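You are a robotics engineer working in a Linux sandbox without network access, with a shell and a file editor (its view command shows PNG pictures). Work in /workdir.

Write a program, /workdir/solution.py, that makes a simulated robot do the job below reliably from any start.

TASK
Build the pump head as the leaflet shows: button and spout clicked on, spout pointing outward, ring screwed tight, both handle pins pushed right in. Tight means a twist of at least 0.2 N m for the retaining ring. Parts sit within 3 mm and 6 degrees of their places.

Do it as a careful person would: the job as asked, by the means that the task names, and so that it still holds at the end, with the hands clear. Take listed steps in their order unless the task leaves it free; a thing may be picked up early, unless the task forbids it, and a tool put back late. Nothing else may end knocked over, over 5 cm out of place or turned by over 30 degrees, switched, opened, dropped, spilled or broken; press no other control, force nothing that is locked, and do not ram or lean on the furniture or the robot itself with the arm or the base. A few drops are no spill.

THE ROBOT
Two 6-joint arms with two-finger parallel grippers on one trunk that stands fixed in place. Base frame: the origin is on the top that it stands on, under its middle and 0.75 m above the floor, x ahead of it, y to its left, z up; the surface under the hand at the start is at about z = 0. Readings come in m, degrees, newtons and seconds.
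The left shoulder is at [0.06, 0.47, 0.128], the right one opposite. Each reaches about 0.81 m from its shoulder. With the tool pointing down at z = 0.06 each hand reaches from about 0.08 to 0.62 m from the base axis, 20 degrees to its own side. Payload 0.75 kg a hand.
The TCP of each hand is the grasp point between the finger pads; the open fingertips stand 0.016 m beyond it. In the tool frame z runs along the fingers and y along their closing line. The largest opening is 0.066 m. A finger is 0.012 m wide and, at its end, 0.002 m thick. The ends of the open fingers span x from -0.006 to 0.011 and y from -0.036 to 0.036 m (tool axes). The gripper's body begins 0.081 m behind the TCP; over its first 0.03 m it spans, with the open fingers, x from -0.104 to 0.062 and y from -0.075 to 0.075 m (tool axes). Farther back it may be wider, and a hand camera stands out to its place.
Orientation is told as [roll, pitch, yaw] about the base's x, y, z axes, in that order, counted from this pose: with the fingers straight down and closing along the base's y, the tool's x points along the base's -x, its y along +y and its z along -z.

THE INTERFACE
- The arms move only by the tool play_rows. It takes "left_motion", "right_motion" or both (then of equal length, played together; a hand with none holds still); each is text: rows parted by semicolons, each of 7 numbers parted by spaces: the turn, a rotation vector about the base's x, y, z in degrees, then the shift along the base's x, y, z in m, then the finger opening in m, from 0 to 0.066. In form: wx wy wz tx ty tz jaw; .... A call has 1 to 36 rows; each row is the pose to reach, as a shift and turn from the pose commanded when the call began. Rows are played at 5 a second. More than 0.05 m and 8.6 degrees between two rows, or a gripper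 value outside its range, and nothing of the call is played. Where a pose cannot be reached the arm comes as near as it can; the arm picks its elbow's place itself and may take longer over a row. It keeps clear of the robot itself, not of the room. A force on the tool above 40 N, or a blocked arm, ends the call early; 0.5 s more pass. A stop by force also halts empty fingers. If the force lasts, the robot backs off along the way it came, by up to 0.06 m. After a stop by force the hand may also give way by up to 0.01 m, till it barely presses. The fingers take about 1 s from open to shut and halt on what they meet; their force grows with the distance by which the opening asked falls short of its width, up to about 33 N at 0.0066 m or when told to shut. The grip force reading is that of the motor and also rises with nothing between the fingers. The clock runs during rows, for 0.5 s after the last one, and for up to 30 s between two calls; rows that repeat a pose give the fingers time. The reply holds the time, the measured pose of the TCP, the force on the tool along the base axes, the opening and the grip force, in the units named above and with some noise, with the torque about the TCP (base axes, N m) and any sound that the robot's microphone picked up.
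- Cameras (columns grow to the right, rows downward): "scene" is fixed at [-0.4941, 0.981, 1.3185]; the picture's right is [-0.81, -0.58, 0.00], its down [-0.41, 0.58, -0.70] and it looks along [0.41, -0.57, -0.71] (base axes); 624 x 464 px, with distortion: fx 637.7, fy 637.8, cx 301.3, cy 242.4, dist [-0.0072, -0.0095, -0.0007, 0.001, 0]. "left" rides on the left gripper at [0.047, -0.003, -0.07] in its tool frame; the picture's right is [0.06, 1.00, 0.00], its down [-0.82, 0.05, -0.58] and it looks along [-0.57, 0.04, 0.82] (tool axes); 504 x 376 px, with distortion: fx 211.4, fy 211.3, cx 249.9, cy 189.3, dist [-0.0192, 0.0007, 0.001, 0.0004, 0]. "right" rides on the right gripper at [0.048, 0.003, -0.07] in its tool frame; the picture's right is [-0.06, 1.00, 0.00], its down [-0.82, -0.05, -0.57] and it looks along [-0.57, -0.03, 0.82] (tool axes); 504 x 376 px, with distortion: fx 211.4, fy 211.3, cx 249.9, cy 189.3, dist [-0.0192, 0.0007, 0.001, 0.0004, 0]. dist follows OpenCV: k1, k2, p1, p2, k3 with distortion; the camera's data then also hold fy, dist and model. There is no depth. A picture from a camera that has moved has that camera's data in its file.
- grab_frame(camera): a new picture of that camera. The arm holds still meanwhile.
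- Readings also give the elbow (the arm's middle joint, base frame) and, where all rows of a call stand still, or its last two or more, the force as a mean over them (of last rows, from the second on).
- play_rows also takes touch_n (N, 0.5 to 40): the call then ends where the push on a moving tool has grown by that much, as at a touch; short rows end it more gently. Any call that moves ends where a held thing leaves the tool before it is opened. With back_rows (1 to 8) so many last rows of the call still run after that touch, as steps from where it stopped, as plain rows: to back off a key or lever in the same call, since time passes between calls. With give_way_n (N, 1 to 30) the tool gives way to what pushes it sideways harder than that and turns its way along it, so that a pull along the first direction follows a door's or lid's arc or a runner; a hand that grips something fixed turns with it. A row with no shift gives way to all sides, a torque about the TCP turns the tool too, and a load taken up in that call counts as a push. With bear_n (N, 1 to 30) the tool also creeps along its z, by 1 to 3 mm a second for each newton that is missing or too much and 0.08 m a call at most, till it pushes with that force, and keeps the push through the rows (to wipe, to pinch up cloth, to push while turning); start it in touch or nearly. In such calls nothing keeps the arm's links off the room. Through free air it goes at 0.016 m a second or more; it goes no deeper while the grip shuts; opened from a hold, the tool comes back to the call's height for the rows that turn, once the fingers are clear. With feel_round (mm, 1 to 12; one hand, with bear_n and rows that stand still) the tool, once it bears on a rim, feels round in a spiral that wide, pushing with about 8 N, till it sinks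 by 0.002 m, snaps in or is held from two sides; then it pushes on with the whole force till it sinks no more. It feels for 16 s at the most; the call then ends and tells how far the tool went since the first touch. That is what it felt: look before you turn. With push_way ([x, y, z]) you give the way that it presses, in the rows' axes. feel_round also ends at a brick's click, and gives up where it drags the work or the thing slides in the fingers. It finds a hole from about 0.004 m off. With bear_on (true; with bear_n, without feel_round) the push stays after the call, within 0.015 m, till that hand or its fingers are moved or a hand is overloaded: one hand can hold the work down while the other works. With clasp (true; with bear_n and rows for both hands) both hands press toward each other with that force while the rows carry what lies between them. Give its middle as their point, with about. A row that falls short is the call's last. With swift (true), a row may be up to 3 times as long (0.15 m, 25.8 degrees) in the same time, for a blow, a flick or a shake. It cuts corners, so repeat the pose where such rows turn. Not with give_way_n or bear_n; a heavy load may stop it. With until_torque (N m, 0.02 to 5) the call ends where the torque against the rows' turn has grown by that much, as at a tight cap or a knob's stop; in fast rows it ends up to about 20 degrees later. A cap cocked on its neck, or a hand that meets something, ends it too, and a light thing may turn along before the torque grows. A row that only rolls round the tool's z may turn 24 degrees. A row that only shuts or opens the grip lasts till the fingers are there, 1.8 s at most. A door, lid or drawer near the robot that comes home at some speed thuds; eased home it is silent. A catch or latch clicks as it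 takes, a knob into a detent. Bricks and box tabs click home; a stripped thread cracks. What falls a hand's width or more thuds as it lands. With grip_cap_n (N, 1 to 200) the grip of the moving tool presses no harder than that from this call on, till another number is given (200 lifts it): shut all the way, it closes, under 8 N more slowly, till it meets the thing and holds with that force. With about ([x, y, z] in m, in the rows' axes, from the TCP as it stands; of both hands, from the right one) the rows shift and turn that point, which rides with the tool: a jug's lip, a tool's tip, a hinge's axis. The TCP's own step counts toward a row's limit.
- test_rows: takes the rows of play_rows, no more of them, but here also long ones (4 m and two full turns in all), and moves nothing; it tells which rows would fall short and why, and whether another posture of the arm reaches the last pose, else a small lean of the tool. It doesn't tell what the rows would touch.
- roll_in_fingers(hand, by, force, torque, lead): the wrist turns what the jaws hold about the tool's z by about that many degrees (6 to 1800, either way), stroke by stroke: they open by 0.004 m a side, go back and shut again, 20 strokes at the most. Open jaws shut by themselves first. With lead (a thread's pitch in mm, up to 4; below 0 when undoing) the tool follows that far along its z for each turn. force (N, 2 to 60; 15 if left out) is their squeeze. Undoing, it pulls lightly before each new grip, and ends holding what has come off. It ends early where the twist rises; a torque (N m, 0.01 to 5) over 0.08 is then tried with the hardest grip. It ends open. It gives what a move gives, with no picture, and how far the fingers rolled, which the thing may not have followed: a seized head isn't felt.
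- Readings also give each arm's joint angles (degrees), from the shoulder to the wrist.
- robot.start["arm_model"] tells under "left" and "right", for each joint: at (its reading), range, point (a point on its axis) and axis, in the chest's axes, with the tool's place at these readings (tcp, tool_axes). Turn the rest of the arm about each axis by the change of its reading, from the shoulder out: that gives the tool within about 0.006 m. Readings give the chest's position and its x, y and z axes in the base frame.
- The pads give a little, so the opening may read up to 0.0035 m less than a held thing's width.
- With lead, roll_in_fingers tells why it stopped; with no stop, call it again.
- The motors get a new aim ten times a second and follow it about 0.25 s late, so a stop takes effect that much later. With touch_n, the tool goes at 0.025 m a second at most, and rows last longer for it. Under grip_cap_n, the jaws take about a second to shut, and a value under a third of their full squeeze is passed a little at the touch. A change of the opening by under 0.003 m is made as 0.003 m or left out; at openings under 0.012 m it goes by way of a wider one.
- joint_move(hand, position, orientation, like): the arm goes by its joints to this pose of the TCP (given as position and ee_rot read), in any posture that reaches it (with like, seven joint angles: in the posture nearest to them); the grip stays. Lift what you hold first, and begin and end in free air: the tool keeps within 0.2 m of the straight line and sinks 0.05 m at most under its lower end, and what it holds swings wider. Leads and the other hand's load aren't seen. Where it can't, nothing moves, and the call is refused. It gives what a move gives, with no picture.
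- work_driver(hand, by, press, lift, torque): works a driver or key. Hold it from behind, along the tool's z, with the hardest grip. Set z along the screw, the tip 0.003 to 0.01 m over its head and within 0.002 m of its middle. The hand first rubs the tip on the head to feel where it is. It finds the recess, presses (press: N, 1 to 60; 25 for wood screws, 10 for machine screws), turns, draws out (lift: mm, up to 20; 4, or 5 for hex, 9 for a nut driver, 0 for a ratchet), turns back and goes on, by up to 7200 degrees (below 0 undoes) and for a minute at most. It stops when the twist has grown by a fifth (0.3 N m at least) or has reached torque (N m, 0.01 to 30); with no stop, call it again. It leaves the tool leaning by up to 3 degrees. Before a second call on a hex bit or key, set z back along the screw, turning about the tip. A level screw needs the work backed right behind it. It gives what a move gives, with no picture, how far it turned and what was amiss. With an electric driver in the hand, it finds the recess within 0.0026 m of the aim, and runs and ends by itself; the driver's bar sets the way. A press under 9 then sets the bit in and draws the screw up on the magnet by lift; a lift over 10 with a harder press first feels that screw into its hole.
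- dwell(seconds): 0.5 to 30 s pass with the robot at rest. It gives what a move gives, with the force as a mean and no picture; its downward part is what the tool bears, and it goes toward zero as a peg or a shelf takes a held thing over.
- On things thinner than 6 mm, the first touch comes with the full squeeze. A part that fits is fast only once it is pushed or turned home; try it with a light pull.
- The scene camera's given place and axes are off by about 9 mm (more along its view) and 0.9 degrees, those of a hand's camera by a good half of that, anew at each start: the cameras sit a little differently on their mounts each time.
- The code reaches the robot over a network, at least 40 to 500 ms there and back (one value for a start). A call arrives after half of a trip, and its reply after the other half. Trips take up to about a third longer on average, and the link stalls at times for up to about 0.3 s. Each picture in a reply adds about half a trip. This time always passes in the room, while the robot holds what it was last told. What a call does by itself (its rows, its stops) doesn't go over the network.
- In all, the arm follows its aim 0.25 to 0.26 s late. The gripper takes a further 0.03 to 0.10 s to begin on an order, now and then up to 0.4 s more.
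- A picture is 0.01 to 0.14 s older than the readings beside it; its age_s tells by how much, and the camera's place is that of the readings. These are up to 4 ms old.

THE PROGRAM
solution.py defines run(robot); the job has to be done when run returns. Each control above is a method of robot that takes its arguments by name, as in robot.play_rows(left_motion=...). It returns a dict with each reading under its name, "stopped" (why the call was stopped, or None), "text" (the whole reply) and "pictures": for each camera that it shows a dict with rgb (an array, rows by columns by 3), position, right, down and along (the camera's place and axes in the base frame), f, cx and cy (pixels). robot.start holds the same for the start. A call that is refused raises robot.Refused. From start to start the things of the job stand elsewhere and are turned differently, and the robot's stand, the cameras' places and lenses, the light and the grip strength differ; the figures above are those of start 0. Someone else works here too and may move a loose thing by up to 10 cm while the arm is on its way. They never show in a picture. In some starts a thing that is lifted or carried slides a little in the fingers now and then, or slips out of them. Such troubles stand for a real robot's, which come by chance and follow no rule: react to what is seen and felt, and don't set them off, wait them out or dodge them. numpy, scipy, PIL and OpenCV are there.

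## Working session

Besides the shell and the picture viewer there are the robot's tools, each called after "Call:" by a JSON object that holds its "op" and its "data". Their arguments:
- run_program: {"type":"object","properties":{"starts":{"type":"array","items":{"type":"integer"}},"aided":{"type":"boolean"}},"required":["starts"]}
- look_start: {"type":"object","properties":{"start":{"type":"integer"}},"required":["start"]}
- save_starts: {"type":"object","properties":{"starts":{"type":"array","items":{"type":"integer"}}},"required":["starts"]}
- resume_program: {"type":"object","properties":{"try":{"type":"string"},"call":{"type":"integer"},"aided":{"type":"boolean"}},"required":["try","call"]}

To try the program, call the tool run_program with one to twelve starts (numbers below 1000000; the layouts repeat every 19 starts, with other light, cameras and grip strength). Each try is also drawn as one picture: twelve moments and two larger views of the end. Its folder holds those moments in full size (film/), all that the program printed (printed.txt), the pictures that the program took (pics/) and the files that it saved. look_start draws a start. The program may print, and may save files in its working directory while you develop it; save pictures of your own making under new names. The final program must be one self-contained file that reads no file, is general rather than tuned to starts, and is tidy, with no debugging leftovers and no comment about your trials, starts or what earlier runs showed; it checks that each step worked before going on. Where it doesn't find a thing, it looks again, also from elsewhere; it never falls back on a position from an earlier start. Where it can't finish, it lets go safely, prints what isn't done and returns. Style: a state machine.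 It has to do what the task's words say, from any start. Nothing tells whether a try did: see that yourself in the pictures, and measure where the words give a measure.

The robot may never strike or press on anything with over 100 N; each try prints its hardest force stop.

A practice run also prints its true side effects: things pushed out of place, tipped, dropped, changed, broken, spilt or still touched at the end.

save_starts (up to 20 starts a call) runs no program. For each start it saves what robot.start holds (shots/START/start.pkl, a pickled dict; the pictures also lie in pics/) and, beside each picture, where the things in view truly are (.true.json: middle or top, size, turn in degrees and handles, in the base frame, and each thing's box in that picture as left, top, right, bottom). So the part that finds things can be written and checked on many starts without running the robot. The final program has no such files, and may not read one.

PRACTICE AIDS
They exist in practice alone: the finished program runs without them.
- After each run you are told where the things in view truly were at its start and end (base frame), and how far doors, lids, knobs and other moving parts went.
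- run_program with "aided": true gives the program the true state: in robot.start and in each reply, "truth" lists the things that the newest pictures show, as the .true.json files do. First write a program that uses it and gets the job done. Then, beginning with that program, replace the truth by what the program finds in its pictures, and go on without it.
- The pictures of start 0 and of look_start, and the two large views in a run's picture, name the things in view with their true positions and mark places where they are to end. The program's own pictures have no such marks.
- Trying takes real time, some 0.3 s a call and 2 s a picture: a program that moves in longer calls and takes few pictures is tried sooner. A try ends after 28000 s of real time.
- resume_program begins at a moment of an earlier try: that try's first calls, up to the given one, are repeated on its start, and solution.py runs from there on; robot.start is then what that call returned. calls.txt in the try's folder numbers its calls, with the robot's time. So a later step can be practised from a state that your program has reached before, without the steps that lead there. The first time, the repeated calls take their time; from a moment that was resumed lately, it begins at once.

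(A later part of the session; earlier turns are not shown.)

View /workdir/v/fp.png

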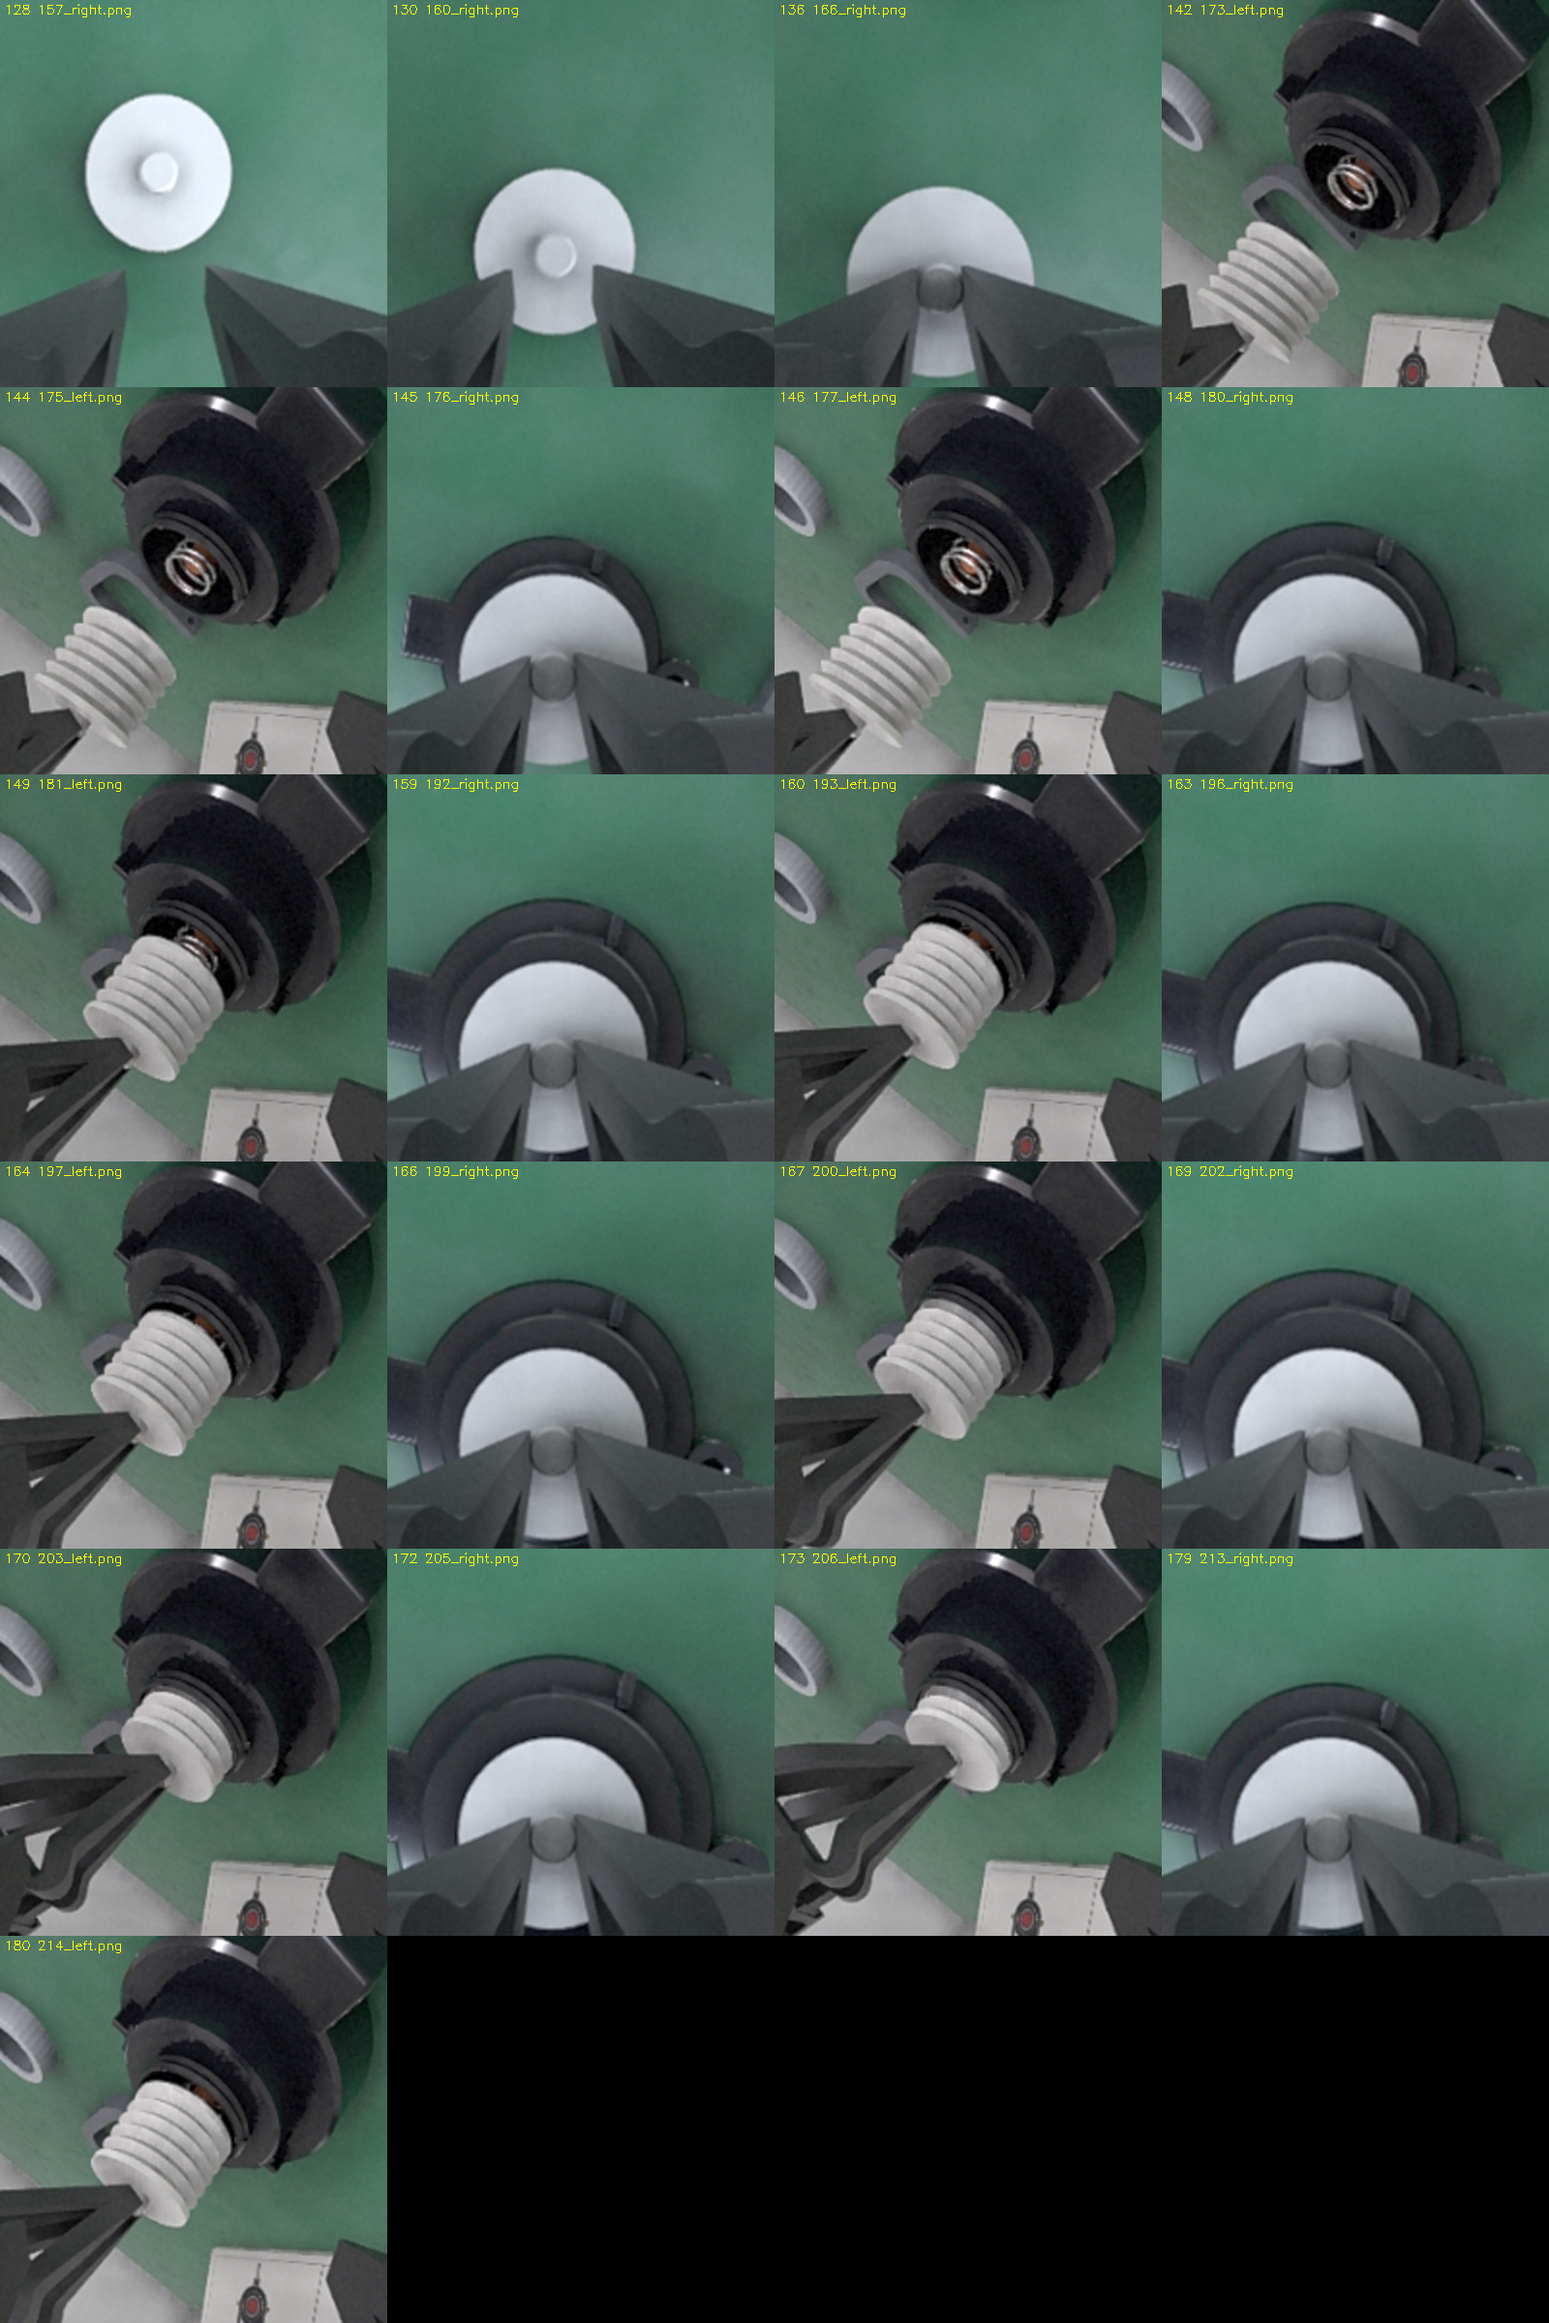

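```bash
cd /workdir; ls; wc -l src/*
```

```text
build.py
dev
pics
runs
shots
show_all.py
solution.py
src
start0
v
    18 src/00_head.py
    82 src/10_poses.py
    97 src/20_mesh.py
    74 src/30_models.py
   168 src/40_views.py
   169 src/50_fit.py
   279 src/55_search.py
    67 src/60_kinematics.py
   111 src/65_eye.py
   253 src/70_arm.py
    85 src/75_grips.py
   318 src/80_bench.py
   240 src/82_plans.py
    96 src/85_hands.py
   193 src/88_fitting.py
   232 src/90_job.py
  2482 total
```

```bash
cd /workdir; cat src/55_search.py; cat src/65_eye.py
```

```text
# ------------------------------------------------------------------------------------ finding the parts

SOLID = 0.15                                                 # the weight of a thing's area against its edges
LAYERS = (4 + 8 * np.arange(7)) * MM
UPSIDE_DOWN, ON_SIDE = turn(EX, 180), turn(EY, 90)
RESTS = {                                                    # the ways in which each part can lie
    'tray': [np.eye(4)], 'housing': [np.eye(4)], 'handle': [np.eye(4)],
    'bellows': [np.eye(4), ON_SIDE, turn(EY, 156)], 'ring': [np.eye(4), UPSIDE_DOWN],
    'button': [np.eye(4), UPSIDE_DOWN], 'valve': [np.eye(4), UPSIDE_DOWN, turn(EY, 73), turn(EY, 99)],
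    'pin': [ON_SIDE, turn(EY, 80), UPSIDE_DOWN], 'spring': [np.eye(4), ON_SIDE],
    'spout': [np.eye(4), turn(EX, 90), turn(EX, -90), turn(EY, 174)],
}
CRADLES = {                                                  # where the tray is shaped to hold a part
    'pin': [shift(36, y, 16) @ turn(EX, 90) for y in (-46.5, 28.5)], 'valve': [shift(-35, -75, 9)],
    'spout': [shift(-12, 65, 10.5) @ turn(EZ, 180)], 'spring': [shift(-35, -10, 8)],
}
MIDDLE = np.array([0.27, 0, 0])                              # where both hands work with ease
ROBOT = [(0, 0, 0.05), (0.045, 0.47, 0.105), (0.045, -0.47, 0.105)]   # its three feet: x, y, radius
ROUND = {'valve', 'spring', 'bellows', 'button', 'ring', 'pin'}
CLICKING = {'button', 'spout'}


class Thing(Node):
    """The tray or a part, where it was last seen."""

    def __init__(self, kind, M=np.eye(4), shape=None, handled=False):
        super().__init__(M)
        self.kind, self.shape, self.score = kind, shape or SHAPES[kind], 0.0
        self.lost, self.searches, self.misses = True, 0, 0
        self.unfit = kind in CLICKING                        # known not to be home, whatever the pictures show
        self.mirages = []                                    # the places at which it was sought in vain
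        self.last_seen, self.handled = MIDDLE, handled       # where it last surely was; whether a hand was at it

    def centre(self):
        return apply(self.value, self.shape.centre)

    def dots(self):
        return apply(self.value, self.shape.dots)

    def among(self, places):
        return any(np.linalg.norm(place - self.centre()) < 0.012 for place in places)

    def spun(self, degrees):
        """Its pose if it were turned about the upright through its middle."""
        middle = self.value[:3, 3] if self.kind == 'housing' else self.centre()
        return pose(p=middle) @ turn(EZ, degrees) @ pose(p=-middle) @ self.value

    def lowest(self):
        return apply(self.value, self.shape.corners)[:, 2].min()

    def clearness(self):
        """How well its outline can show; that of a spring which has fallen over is mostly gaps."""
        return 0.65 if self.kind == 'spring' and self.handled and abs(self.value[2, 2]) < 0.7 else 1

    def resting(self, loose=10, sinking=0.7):
        """The tie that keeps it near where it is, and level on the mat if it stands there on a flat side."""
        level = pose(exp_turn(np.cross(self.value[:3, 2], EZ) * np.sign(self.value[2, 2]))) @ self.value
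        level[:3, 3] = self.value[:3, 3]
        if abs(self.value[2, 2]) < 0.99 or self.kind == 'spout' or self.kind == 'handle' and self.handled:
            return tie(self, self.value.copy(), [loose, loose, 4, 8, 8, 15])
        on_mat = self.lowest() < (15 if self.shape.radius > 0.04 else 4) * MM
        level[2, 3] -= apply(level, self.shape.corners)[:, 2].min() * on_mat
        return tie(self, level, [loose, loose, sinking if on_mat else 4, 0.4, 0.4, 15])


def laid(shape, M):
    """The pose in which a shape, turned as by M, lies on the mat at the origin."""
    return pose(p=-apply(M, shape.centre) * [1, 1, 0] - apply(M, shape.corners)[:, 2].min() * EZ) @ M


def cells(points):
    """The rows and columns of the plan's cells under some points."""
    index = np.round((points[..., :2] - PLAN[0, 0]) / CELL).astype(int)
    return tuple(np.moveaxis(np.clip(index, 0, np.array(PLAN.shape[:2]) - 1), -1, 0))


def disc(radius):
    return cv2.getStructuringElement(cv2.MORPH_ELLIPSE, (2 * int(radius / CELL) + 1,) * 2)


def footprint(thing):
    """1 in the plan's cells under a thing, else 0."""
    outline = cv2.convexHull(np.stack(cells(apply(thing.value, thing.shape.corners))[::-1], 1).astype(np.int32))
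    return cv2.fillConvexPoly(np.zeros(PLAN.shape[:2], np.uint8), outline, 1)


def layers(views, paints, known, heights=LAYERS):
    """How well each cell of each layer suits each of the paints, by all views in which no known thing hides it."""
    total = np.zeros((len(heights),) + PLAN.shape[:2] + (len(paints) + 1,), np.float32)
    for view in views:
        C = inverse(view.camera.value)
        hiding = [t.shape.triangles(C @ t.value)[(t.shape.paint == PAINTS.index('white')) | (t.kind != 'tray')]
                  for t in known]
        weight = view.beside(np.vstack([view.covers] + hiding)) * ramp(view.steepness(), 0.45, 1) ** 2
        image = np.dstack([view.paints()[..., paints] * weight[..., None], 255 * weight])
        for layer, height in zip(total, heights):
            layer += view.plan(image, height)
    return (total[..., :-1] + 3) / (total[..., -1:] + 10)


def open_ground(views, known):
    """1 in the cells that are not under the robot, the leaflet or anything else large and unknown."""
    blocked = (layers(views, [PAINTS.index('green')], [], [0])[0, ..., 0] < 0.5).astype(np.uint8)
    for thing in known:
        blocked &= 1 - footprint(thing)
    blocked = cv2.morphologyEx(blocked, cv2.MORPH_OPEN, np.ones((61, 61), np.uint8))
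    for x, y, radius in ROBOT:
        blocked[np.hypot(*(PLAN - [x, y]).T).T < radius] = 1
    return 1 - blocked


def guesses(kind, views, known, allowed):
    """For each way to lie, the poses at which a part's paints best fill its shape and end at its outline."""
    shape = SHAPES[kind]
    paints, paint = np.unique(shape.paint[shape.dot_face], return_inverse=True)
    volume = layers(views, paints, known)
    steps = np.array(volume.strides) // volume.itemsize
    likely = (volume[..., np.bincount(paint).argmax()] > 0.35).any(0).astype(np.uint8)
    places = cv2.dilate(likely, disc(0.04 if kind in ('handle', 'ring', 'spout') else 0.01)) & allowed
    stride = 4 if kind == 'tray' else 2 if shape.radius > 0.02 else 1
    rows, columns = np.array(np.nonzero(places[::stride, ::stride])) * stride
    raised = sum((footprint(t)[rows, columns] for t in known if t.kind == 'tray'), 0 * rows)
    spots = np.c_[PLAN[rows, columns], raised * 8 * MM]
    flat = np.c_[raised, rows, columns] @ steps[:3]
    for rest in RESTS[kind] if len(rows) else []:
        spins, poses, scores = 1 if kind in ROUND and abs(rest[2, 2]) > 0.99 else 24, [], []
        for yaw in np.arange(spins) * 360 / spins:
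            M = laid(shape, turn(EZ, yaw) @ rest)
            inner = apply(M, shape.dots)
            halo = inner + 9 * MM * unit(shape.normals[shape.dot_face] @ M[:3, :3].T * [1, 1, 0])
            clear = shape.few[cKDTree(inner[:, :2]).query(halo[shape.few, :2])[0] > 7 * MM]
            filled = []
            for points, k in ((inner, shape.few), (halo, clear)):
                layer = np.abs(points[k, 2:] - LAYERS[:-1]).argmin(1)
                offsets = np.c_[layer, np.round(points[k, :2] / CELL).astype(int), paint[k]] @ steps
                filled.append(volume.take(flat[:, None] + offsets, mode='clip').mean(1))
            poses.append(M)
            scores.append(filled[0] - 0.8 * filled[1])
        scores, yaws = np.array(scores), np.arange(spins) * 360 / spins
        for _ in range(6 if spins == 1 or shape.radius > 0.04 else 14):
            i, j = np.unravel_index(scores.argmax(), scores.shape)
            yield scores[i, j], pose(p=spots[j]) @ poses[i]
            alike = abs((yaws - yaws[i] + 180) % 360 - 180) < 25
            scores[np.ix_(alike, np.linalg.norm(spots - spots[j], axis=1) < 0.6 * shape.radius)] = -1


def relief(known):
    """The height of the known things over each of the plan's cells."""
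    heights, dots = np.zeros(PLAN.shape[:2], np.float32), np.vstack([t.dots() for t in known])
    np.maximum.at(heights, cells(dots), dots[:, 2])
    return cv2.morphologyEx(heights, cv2.MORPH_CLOSE, np.ones((3, 3)))


def perches(sought, views, known, most=120):
    """Poses at any tilt, near where a part was lost, in which it best fills what the views show of its paints."""
    shape, heights, reach = sought.shape, (np.arange(-20, 45) + 0.5) * 2 * CELL, 30
    paints, paint = np.unique(shape.paint[shape.dot_face], return_inverse=True)
    rows, columns = (np.clip(c + 2 * np.arange(-50, 51), 0, n - 1) for c, n in zip(cells(sought.last_seen), PLAN.shape))
    volume = np.zeros((len(heights), len(rows), len(columns), len(paints)), np.float32)
    for k in np.flatnonzero((heights > 0) & (heights < 0.1)):
        layer = sum(layers(views, paints, hiding, heights[k:k + 1])[0][rows][:, columns] for hiding in (known, []))
        volume[k] = layer - 0.8 * cv2.blur(layer, (25, 25)).reshape(layer.shape)
    volume[heights[:, None, None] < cv2.erode(relief(known), np.ones((5, 5)))[rows][:, columns]] = -1
    volume, found = np.moveaxis(volume, -1, 0).copy(), []
    for k, spin in itertools.product(range(180), [0] if sought.kind in ROUND else range(0, 360, 15)):
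        M = turn(EZ, 137.5 * k) @ turn(EY, np.arccos(1 - k / 90) / DEG) @ turn(EZ, spin) @ pose(p=-shape.centre)
        if M[2, 2] > {'handle': 0.5, 'spring': 0, 'bellows': -0.6}.get(sought.kind, -1):     # alike both ways up
            steps = np.round(apply(M, shape.dots[shape.few[::2]]) / (2 * CELL)).astype(int) + 20
            filling = sum(volume[p, z:z + 21, x:x + 2 * reach + 1, y:y + 2 * reach + 1]
                          for p, (x, y, z) in zip(paint[shape.few[::2]], steps))
            z, x, y = np.unravel_index(filling.argmax(), filling.shape)
            found.append((-filling.max(), pose(p=[*PLAN[rows[x + 20], columns[y + 20]], heights[z + 20]]) @ M))
    return [M for _, M in sorted(found, key=first)[:most]]


def find(sought, views, known, allowed, hints=()):
    """The likeliest place of a thing, tried against the pictures' edges; None if there is none.

    Hints are further poses to try, each with a liking for it."""
    kind = sought.kind
    free = allowed * np.prod([1 - footprint(t) for t in known if t.kind not in ('tray', 'handle')], 0, np.uint8)
    tidy = not sought.handled                                # then it lies the usual way up, and likely in its cradle
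    trials = [(0.2 * filling - 0.08 * (tidy and kind != 'spout' and abs(M[2, 2] - RESTS[kind][0][2, 2]) > 0.3), M)
              for filling, M in guesses(kind, views, known, free)]
    trials += [(0.15, tray.value @ M) for tray in known if tidy and tray.kind == 'tray' for M in CRADLES.get(kind, [])]
    trials += hints
    tried, fitted, twins = [], [], [t.centre() for t in known if t.kind == kind]
    for liking, M in trials:
        thing = Thing(kind, M, sought.shape, sought.handled)
        sights = sights_of(thing, views, known)
        if sights and not thing.among(twins):
            shifts = grid((6, 1.5), (6, 1.5), (3 * (kind in ('pin', 'spout')), 3)) * MM
            tried.append((slide(sights, [M], shifts) + liking, liking, sights))
    for _, liking, sights in sorted(tried, key=lambda t: -t[0])[:6]:
        thing = sights[0].node
        tilt, low = angle(thing.value[:3, 2], EZ), thing.lowest() * (thing.lowest() > 14 * MM)
        adjust(sights, [thing.resting()], (5, 3, 2))
        unlike = ramp(np.mean(paint_marks(sights) + [0]), 0.45, 0.2)
        thing.score = mean_score(sights) / thing.clearness() - 0.15 * thing.among(sought.mirages) - 0.25 * unlike
        risen, tipped = abs(thing.lowest() - low - 5 * MM) / MM, abs(angle(thing.value[:3, 2], EZ) - tilt)
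        fitted.append((thing.score + liking - 0.3 * ramp(risen, 6.5, 12) - 0.3 * ramp(tipped, 12, 22), thing))
    return max(fitted, key=first)[1] if fitted else None


def fixed(node):
    return Node(node.value, free=False)


def sights_of(thing, views, others, most=4):
    """The sights of a thing in the nearest views that show it, followed by those of what may cover it there."""
    def seen(view):
        uv = view.project(apply(inverse(view.camera.value), thing.dots()[thing.shape.few]))
        return sample(view.free, uv[None]).mean() / np.linalg.norm(view.camera.value[:3, 3] - thing.centre())

    views = sorted((view for view in views if seen(view) > 1), key=lambda view: -seen(view))[:most]
    near = [t for t in others if t is not thing and np.linalg.norm(t.centre() - thing.centre()) < 0.1 + t.shape.radius]
    return [Sight(view, t.shape, t, weight=float(t is thing), camera=fixed(view.camera))
            for t in [thing] + near for view in views]


def slide(sights, poses, shifts, riders=(), blur=1.5):
    """Puts the first sight's node at the pose and shift that the pictures support best; returns that support.

    Other nodes may ride along with the shift."""
    node, best = sights[0].node, (-np.inf, None, None)
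    for node.value in poses:
        support, count = np.zeros(len(shifts)), 10
        for sight, others in covering(sights):
            way = (sight.node in [node, *riders]) - (sight.camera in riders)
            if way:
                M, moves = sight.pose(), way * shifts @ sight.camera.value[:3, :3]
                directions, dots, k = sight.trace(others, spacing=4), sight.upper_dots(others, 60), sight.clear
                if sight.trust[k].sum():
                    edges = apply(M, sight.points[k]), directions[k] @ M[:3, :3].T
                    support += sight.view.support(*edges, moves, blur) @ sight.trust[k]
                    count += sight.trust[k].sum()
                    if len(dots):
                        support += SOLID * sight.trust[k].sum() * (sight.view.solid(dots + moves[:, None]).mean(1) - 1)
        best = max(best, (support.max() / count, node.value, pose(p=shifts[support.argmax()])), key=first)
    node.value = best[1]
    for moved in [node, *riders]:
        moved.value = best[2] @ moved.value
    return best[0]


def orient(sights):
    """Turns the pump about its axis till its edges fit best.

    It tries the turns in which the tops of all that juts out of it lie least on bare mat, and their opposites."""
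    pump, scores, fits = sights[0].node, np.zeros(120), []
    shape, poses = pump.shape, [pump.value @ turn(EZ, 3 * k) for k in range(120)]
    dots = shape.dots[(shape.normals[shape.dot_face, 2] > 0.5) & (np.hypot(*shape.dots[:, :2].T) > 57 * MM)]
    for sight, others in covering(sights):
        for k, M in enumerate(inverse(sight.camera.value) @ poses):
            points = apply(M, dots)
            seen = sight.view.shows(points, [shape.triangles(M), *others])
            scores[k] += (sight.view.solid(points[None])[0] - 0.4) @ seen
    for _ in range(2):
        k = scores.argmax()
        for pump.value in poses[k % 60::60]:
            slide(sights, [pump.spun(a) for a in (0, -4, 4)], grid((3, 1), (3, 1), (0, 1)) * MM)
            adjust(sights, [pump.resting(sinking=3)])
            fits.append((mean_score(sights), pump.value))
        scores[(np.arange(120) - k + 5) % 60 <= 10] = -np.inf
    pump.value = max(fits, key=first)[1]


def bundle(views, things, reaches):
    """Fits the things, the cameras and the joints' errors to all views at once."""
    sights = []
    for view, thing in itertools.product(views, things):
        centre = apply(inverse(view.camera.value), thing.centre())
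        if np.linalg.norm(centre) < 0.45 and angle(centre, EZ) < 62:
            sights.append(Sight(view, thing.shape, thing))
    eyes = dict.fromkeys(view.eye for view in views)
    ties = [view.eye.hold(view, [0.7, 0.7, 0.7, 0.12, 0.12, 0.12]) for view in views]
    ties += [eye.usual_errors() for eye in eyes] + [thing.resting(30) for thing in things]
    ties += [tie(eye.mount, eye.fingers_mount, [0.3, 0.3, 0.5, 0.25, 0.25, 0.25]) for eye in eyes]
    adjust(sights, ties, reaches)
# ---------------------------------------------------------------------------------------- calibration

def read_pose(reading, name):
    R = Rotation.from_euler('xyz', reading[name + '_ee_rot'], degrees=True).as_matrix()
    return pose(R @ DOWN[:3, :3], reading[name + '_position'])


class Eye:
    """A hand camera with what is known of its mount and of how far its arm's joints are off their readings."""

    def __init__(self, name, start):
        self.name, self.side = name, SIDES[name]
        self.given_mount = inverse(read_pose(start, name)) @ camera_pose(start['pictures'][name])
        self.mount, self.fingers_mount = Node(self.given_mount), self.given_mount
        self.errors = Numbers(np.zeros(10))

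    def true_joints(self, q):
        return q + self.errors.value[:6] + np.r_[0, self.errors.value[6:], 0] * levers(q)

    def tool(self, q):
        """Where the tool truly is at the joint readings q."""
        return forward(self.side, self.true_joints(q))

    def view(self, picture, q, opening):
        view = View(picture)
        view.eye, view.q, view.opening, view.camera = self, q, opening, Node(self.camera(q))
        self.cover(view)
        return view

    def camera(self, q):
        return self.tool(q) @ self.mount.value

    def cover(self, view):
        view.cover(np.vstack([s.shape.triangles(s.pose()) for s in self.finger_sights(view)]))

    def finger_sights(self, view):
        def slim_part(points, contour):
            x, y, z = points.T / MM
            return contour & ((z > -32) | (z > -50) & (x < -10) & (abs(y) < 9))
        return [Sight(view, shape, WORLD, shift(y=side * view.opening / 2), camera=self.mount, choose=slim_part)
                for side, shape in FINGERS.items()]

    def find_mount(self, views):
        """Finds how the camera sits on the hand from the fingers' outlines."""
        sights = [sight for view in views for sight in self.finger_sights(view)]
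        for view in views:
            view.cover(np.zeros((0, 3, 3)))
        shifts, support = grid((13, 1), (13, 1), (13, 1.5)) * MM, 0
        for sight in sights:
            M, directions = sight.pose(), sight.trace([], spacing=6)
            k = sight.trust > 0
            support += sight.view.support(apply(M, sight.points[k]), directions[k] @ M[:3, :3].T, shifts, 2).mean(1)
        self.mount.value = self.mount.value @ pose(p=-shifts[support.argmax()])
        adjust(sights, [tie(self.mount, self.given_mount, [5, 5, 5, 0.35, 0.35, 0.35])], (5, 3, 2))
        self.fingers_mount = self.mount.value
        for view in views:
            self.cover(view)

    def hold(self, view, sigma):
        """The tie that keeps a view's camera near where the arm's joints put it."""
        def misses():
            return gap(view.camera.value @ inverse(self.mount.value), self.tool(view.q)) / (UNITS * sigma)
        return Tie([view.camera, self.errors, self.mount], misses)

    def usual_errors(self):
        return Tie([self.errors], lambda: self.errors.value / DEG / [1, 1, 1, 2.5, 1.8, 2.5, 0.4, 0.4, 0.3, 0.3])


def landmarks(views, reach, half=9):
    """Spots that look alike in the plans of two views: the views' numbers, the rays, how alike, whether bare mat."""
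    size, found = half + reach, []
    plans = [view.plan(hues(view.tones()) * np.float32([0.4, 1.5, 1]), 0) for view in views]
    seen = [view.plan(view.free * (view.steepness() > 0.5), 0) for view in views]
    whole = [cv2.erode(mask, np.ones((2 * half - 3,) * 2, np.uint8)) for mask in seen]
    for i, plan in enumerate(plans):
        corner = sum(cv2.cornerMinEigenVal(channel, 11) for channel in cv2.split(plan)) * whole[i]
        peaks = (corner == cv2.dilate(corner, np.ones((13, 13)))) & (corner > 0)
        for r, c in np.argwhere(peaks[size:-size, size:-size]) + size:
            patch = plan[r - half:r + half + 1, c - half:c + half + 1]
            for j in (j for j in range(i + 1, len(views)) if seen[j][r, c]):
                around = plans[j][r - size:r + size + 1, c - size:c + size + 1]
                _, alike, _, (dc, dr) = cv2.minMaxLoc(cv2.matchTemplate(around, patch, cv2.TM_CCOEFF_NORMED))
                r2, c2 = r + dr - reach, c + dc - reach
                if alike > 0.7 and 0 < min(dr, dc) and max(dr, dc) < 2 * reach and whole[j][r2, c2]:
                    ends = (i, PLAN[r, c]), (j, PLAN[r2, c2])
                    rays = [apply(inverse(views[k].camera.value), [*at, 0]) for k, at in ends]
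                    found.append(((i, j), rays, alike, patch[..., 1].min() > 1.5 * MAT))
    return [np.array(column) for column in zip(*found)]


def line_up(views):
    """Finds the joints' errors: they have to bring each landmark to one place in all views."""
    eyes = list(dict.fromkeys(view.eye for view in views))

    def misses():
        cameras = np.array([view.eye.camera(view.q) for view in views])[which] / MM
        slope = np.einsum('nkij,nkj->nki', cameras[..., :3, :3], rays)
        slope = slope[..., :2] / slope[..., 2:]
        places = cameras[..., :2, 3] + slope * (np.where(bare, 0, 11)[:, None, None] - cameras[..., 2, 3:])
        apart, parallax = places[:, 0] - places[:, 1], np.where(bare, 0, 4)[:, None] * (slope[:, 0] - slope[:, 1])
        rise = -np.sum(apart * parallax, 1) / (np.sum(parallax ** 2, 1) + 1)
        return np.c_[apart + rise[:, None] * parallax, rise]

    for reach, widths in ((28, (50, 35, 25, 18, 12, 9, 6)), (9, (8, 5, 3, 3))):
        which, rays, alike, bare = landmarks(views, reach)
        for width in widths:
            weights = np.sqrt(ramp(alike, 0.6, 0.9)) / (1 + np.sum(misses() ** 2, 1) / width ** 2) / min(width, 6)
            ties = [Tie([eye.errors for eye in eyes], lambda: (misses() * weights[:, None]).ravel())]
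            solve([(t.nodes, t.slopes(), t.misses(), 1) for t in ties + [eye.usual_errors() for eye in eyes]])
        for view in views:
            view.camera.value = view.eye.camera(view.q)
```

```bash
cd /workdir/dev; cat e9.py; echo ----; cat e10.py; echo ----; cat e8.py; echo ----; cat rp.py; echo ---; cat exp.py
```

```text
from rp import *
from lay import draw
np.set_printoptions(precision=2,suppress=True,linewidth=170)
run=sys.argv[1]; job=restore(None,run,'48_arrange'); C=allcalls(run); ims=[]
for a in job.arms:
    ns=[n for n in sorted(C) if C[n][0]=='grab_frame' and C[n][1]['camera']==a.name and n<48]
    for n in (ns[2],):
        a.read(C[n][2]); v=a.view(C[n][2]['pictures'][a.name],a.q,a.opening)
        ims.append(draw(v,[(sh,a.pose()@shift(y=sd*a.opening/2)) for sd,sh in FINGERS.items()],2))
cv2.imwrite('/workdir/v/fp.png',np.hstack(ims))
----
from rp import *
np.set_printoptions(precision=1,suppress=True,linewidth=170)
A=[]
for d in sorted(glob.glob('/workdir/runs/0[34]*_start*')):
    run=d.split('/')[-1]
    if os.path.exists(d+'/state_48_arrange.pkl') and run[:3]>='037':
        for a in restore(None,run,'48_arrange').arms:
            g=gap(inverse(a.given_mount)@a.mount.value,np.eye(4))/UNITS; f=gap(inverse(a.given_mount)@a.fingers_mount,np.eye(4))/UNITS
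            A.append(np.r_[g,f]); 
            if abs(g[:3]).max()>7.5: print(run,a.name,g,f)
A=np.array(A); print(A.mean(0),A.std(0))
----
from rp import *
np.set_printoptions(precision=2,suppress=True,linewidth=170)
job,it=state(sys.argv[1],sys.argv[2]); views=[]; t=job.pump
for a in job.arms: print(a.name,a.errors.value/DEG,gap(a.mount.value,a.given_mount)/UNITS)
for n,a in it:
    views.append(a.look()); print(n,a.name,'read',forward(a.side,a.q)[:3,3]/MM,'true',a.pose()[:3,3]/MM,a.q/DEG)
    M0=t.value.copy()
    for dz in (-15,-12,-9,-6,-3,0,3,6,9):
        t.value=shift(z=dz)@pose(p=[0,0,-M0[2,3]])@M0; sights=sights_of(t,views,[t])
        s=slide(sights,[t.value],grid((20,1.5),(20,1.5),(0,1))*MM); adjust(sights,[t.resting(sinking=3)])
        print('  ',dz,'%.3f'%s,t.value[:3,3]/MM,np.array([x.score for x in sights]))
    t.value=M0
    if len(views)==2: break
----
"Dev only: offline replay of recorded pictures against a checkpointed job."
from exp import *
import functools
@functools.lru_cache(2)
def allcalls(run): return {n:(name,k,r) for n,name,k,r in calls(run)}
def marks(run): return [(int(l.split()[1]),l.split()[0]) for l in open(f'/workdir/runs/{run}/marks.txt')]
class Fake:
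    class Refused(Exception): pass
    def __init__(s): s.pics={}; s.truth=None; s.n=0
    def grab_frame(s,camera): return s.pics[camera]
def state(run,tag):
    "job, and an iterator that plays the state's calls and yields at each picture"
    fake=Fake(); job=restore(fake,run,tag); C=allcalls(run); n0=fake.n
    n1=min([n for n,_ in marks(run) if n>n0]+[max(C)])
    def play():
        for n in range(n0+1,n1+1):
            name,k,r=C[n]; fake.n=n
            if r.get('truth'): fake.truth=r['truth']
            if name=='grab_frame': fake.pics[k['camera']]=r; yield n,next(a for a in job.arms if a.name==k['camera'])
            elif 'left_position' in r:
                for a in job.arms: a.read(r)
    return job,play()
def tags(run,what): return [t for n,t in marks(run) if t.split('_',1)[1] in what]
---
"Dev only: checkpoints and reports for experiments."
import sys,time,io,os,glob; from core import *; from spy import *; import core
GALL={(n,k,i,j):g for n,D in (('F',FITTING),('P',SHIFTING)) for k,fs in D.items() for i,f in enumerate(fs) for j,g in enumerate(f)}; GID={id(g):k for k,g in GALL.items()}
def grip(k):
    if k[0]=='grip': return GALL.get(k[1]) or GALL[k[1][:2]+(0,0)]
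    for key,g in GALL.items():
        if key[:2]==k[1] and np.allclose(g.site,k[2],atol=1e-6) and np.allclose(g.held,k[3],atol=1e-6): return g
    g=Grip(k[2],k[4],0); g.held=k[3]; g.tool=g.site@inverse(g.held); return g
class P(pickle.Pickler):
    def persistent_id(s,o): return 'robot' if isinstance(o,Spy) else 'world' if o is WORLD else 'shape' if isinstance(o,Shape) else ('G',GID[id(o)][:2],o.site,o.held,o.width) if id(o) in GID else None
class U(pickle.Unpickler):
    def persistent_load(s,k): return s.robot if k=='robot' else WORLD if k=='world' else None if k=='shape' else grip(k)
    def find_class(s,m,n): return TOP[0] if m=='core' and n in('Fitter','Watch','Hands','Bench','Job') else super().find_class(m,n)
TOP=[[c for c in vars(core).values() if isinstance(c,type) and issubclass(c,Bench)][-1]]
def save(b,tag):
    with open(f'state_{tag}.pkl','wb') as f: P(f).dump((b.robot.n,b))
    open("marks.txt","a").write(f"{tag} {b.robot.n}\n")
def restore(robot,run,tag):
    u=U(open(f'/workdir/runs/{run}/state_{tag}.pkl','rb')); u.robot=robot; n,b=u.load()
    if robot: robot.n=n
    for t in b.things+list(b.fitted): t.shape=SHAPES[t.kind]
    for o,new in [(t,Thing(t.kind)) for t in b.things+list(b.fitted)]:
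        for k,v in vars(new).items():
            if not hasattr(o,k): setattr(o,k,v)
    b.reshape()
    return b
def true(robot,name):
    return [(t['centre'],t['yaw'],t['tilt'],t['foot_top_z']) for t in robot.truth or [] if name in t['name']]
def snap(b,views,name,z=2):
    from lay import draw
    items=[(t.shape,t.value) for t in b.things if not t.lost or t is getattr(b,'part',0) or t is b.pump]
    def hands(v): return [(sh,a.pose()@shift(y=sd*a.opening/2)) for a in b.arms if a.name!=v.eye.name for sd,sh in FINGERS.items()]
    cv2.imwrite(f'{name}.png',np.hstack([draw(v,items+hands(v),z) for v in (views if isinstance(views,(list,tuple)) else [views])]))
def rel(robot,name):
    a=true(robot,name); h=true(robot,'housing')
    return (((np.array(a[0][0][:2])-h[0][0][:2])/MM).round().tolist(), a[0][2], a[0][3]) if a and h else (a,h)
NAME=dict(valve='valve',spring='spring',bellows='bellows',button='pump button',ring='retaining',spout='spout',handle='carrying',pin='pin')
def sounds(r): return [l for l in r['text'].split('\n') if not l.startswith(('left_','right_','chest','clock','left joints','right joints'))]
def here(): return os.getcwd().split('start')[-1]
```

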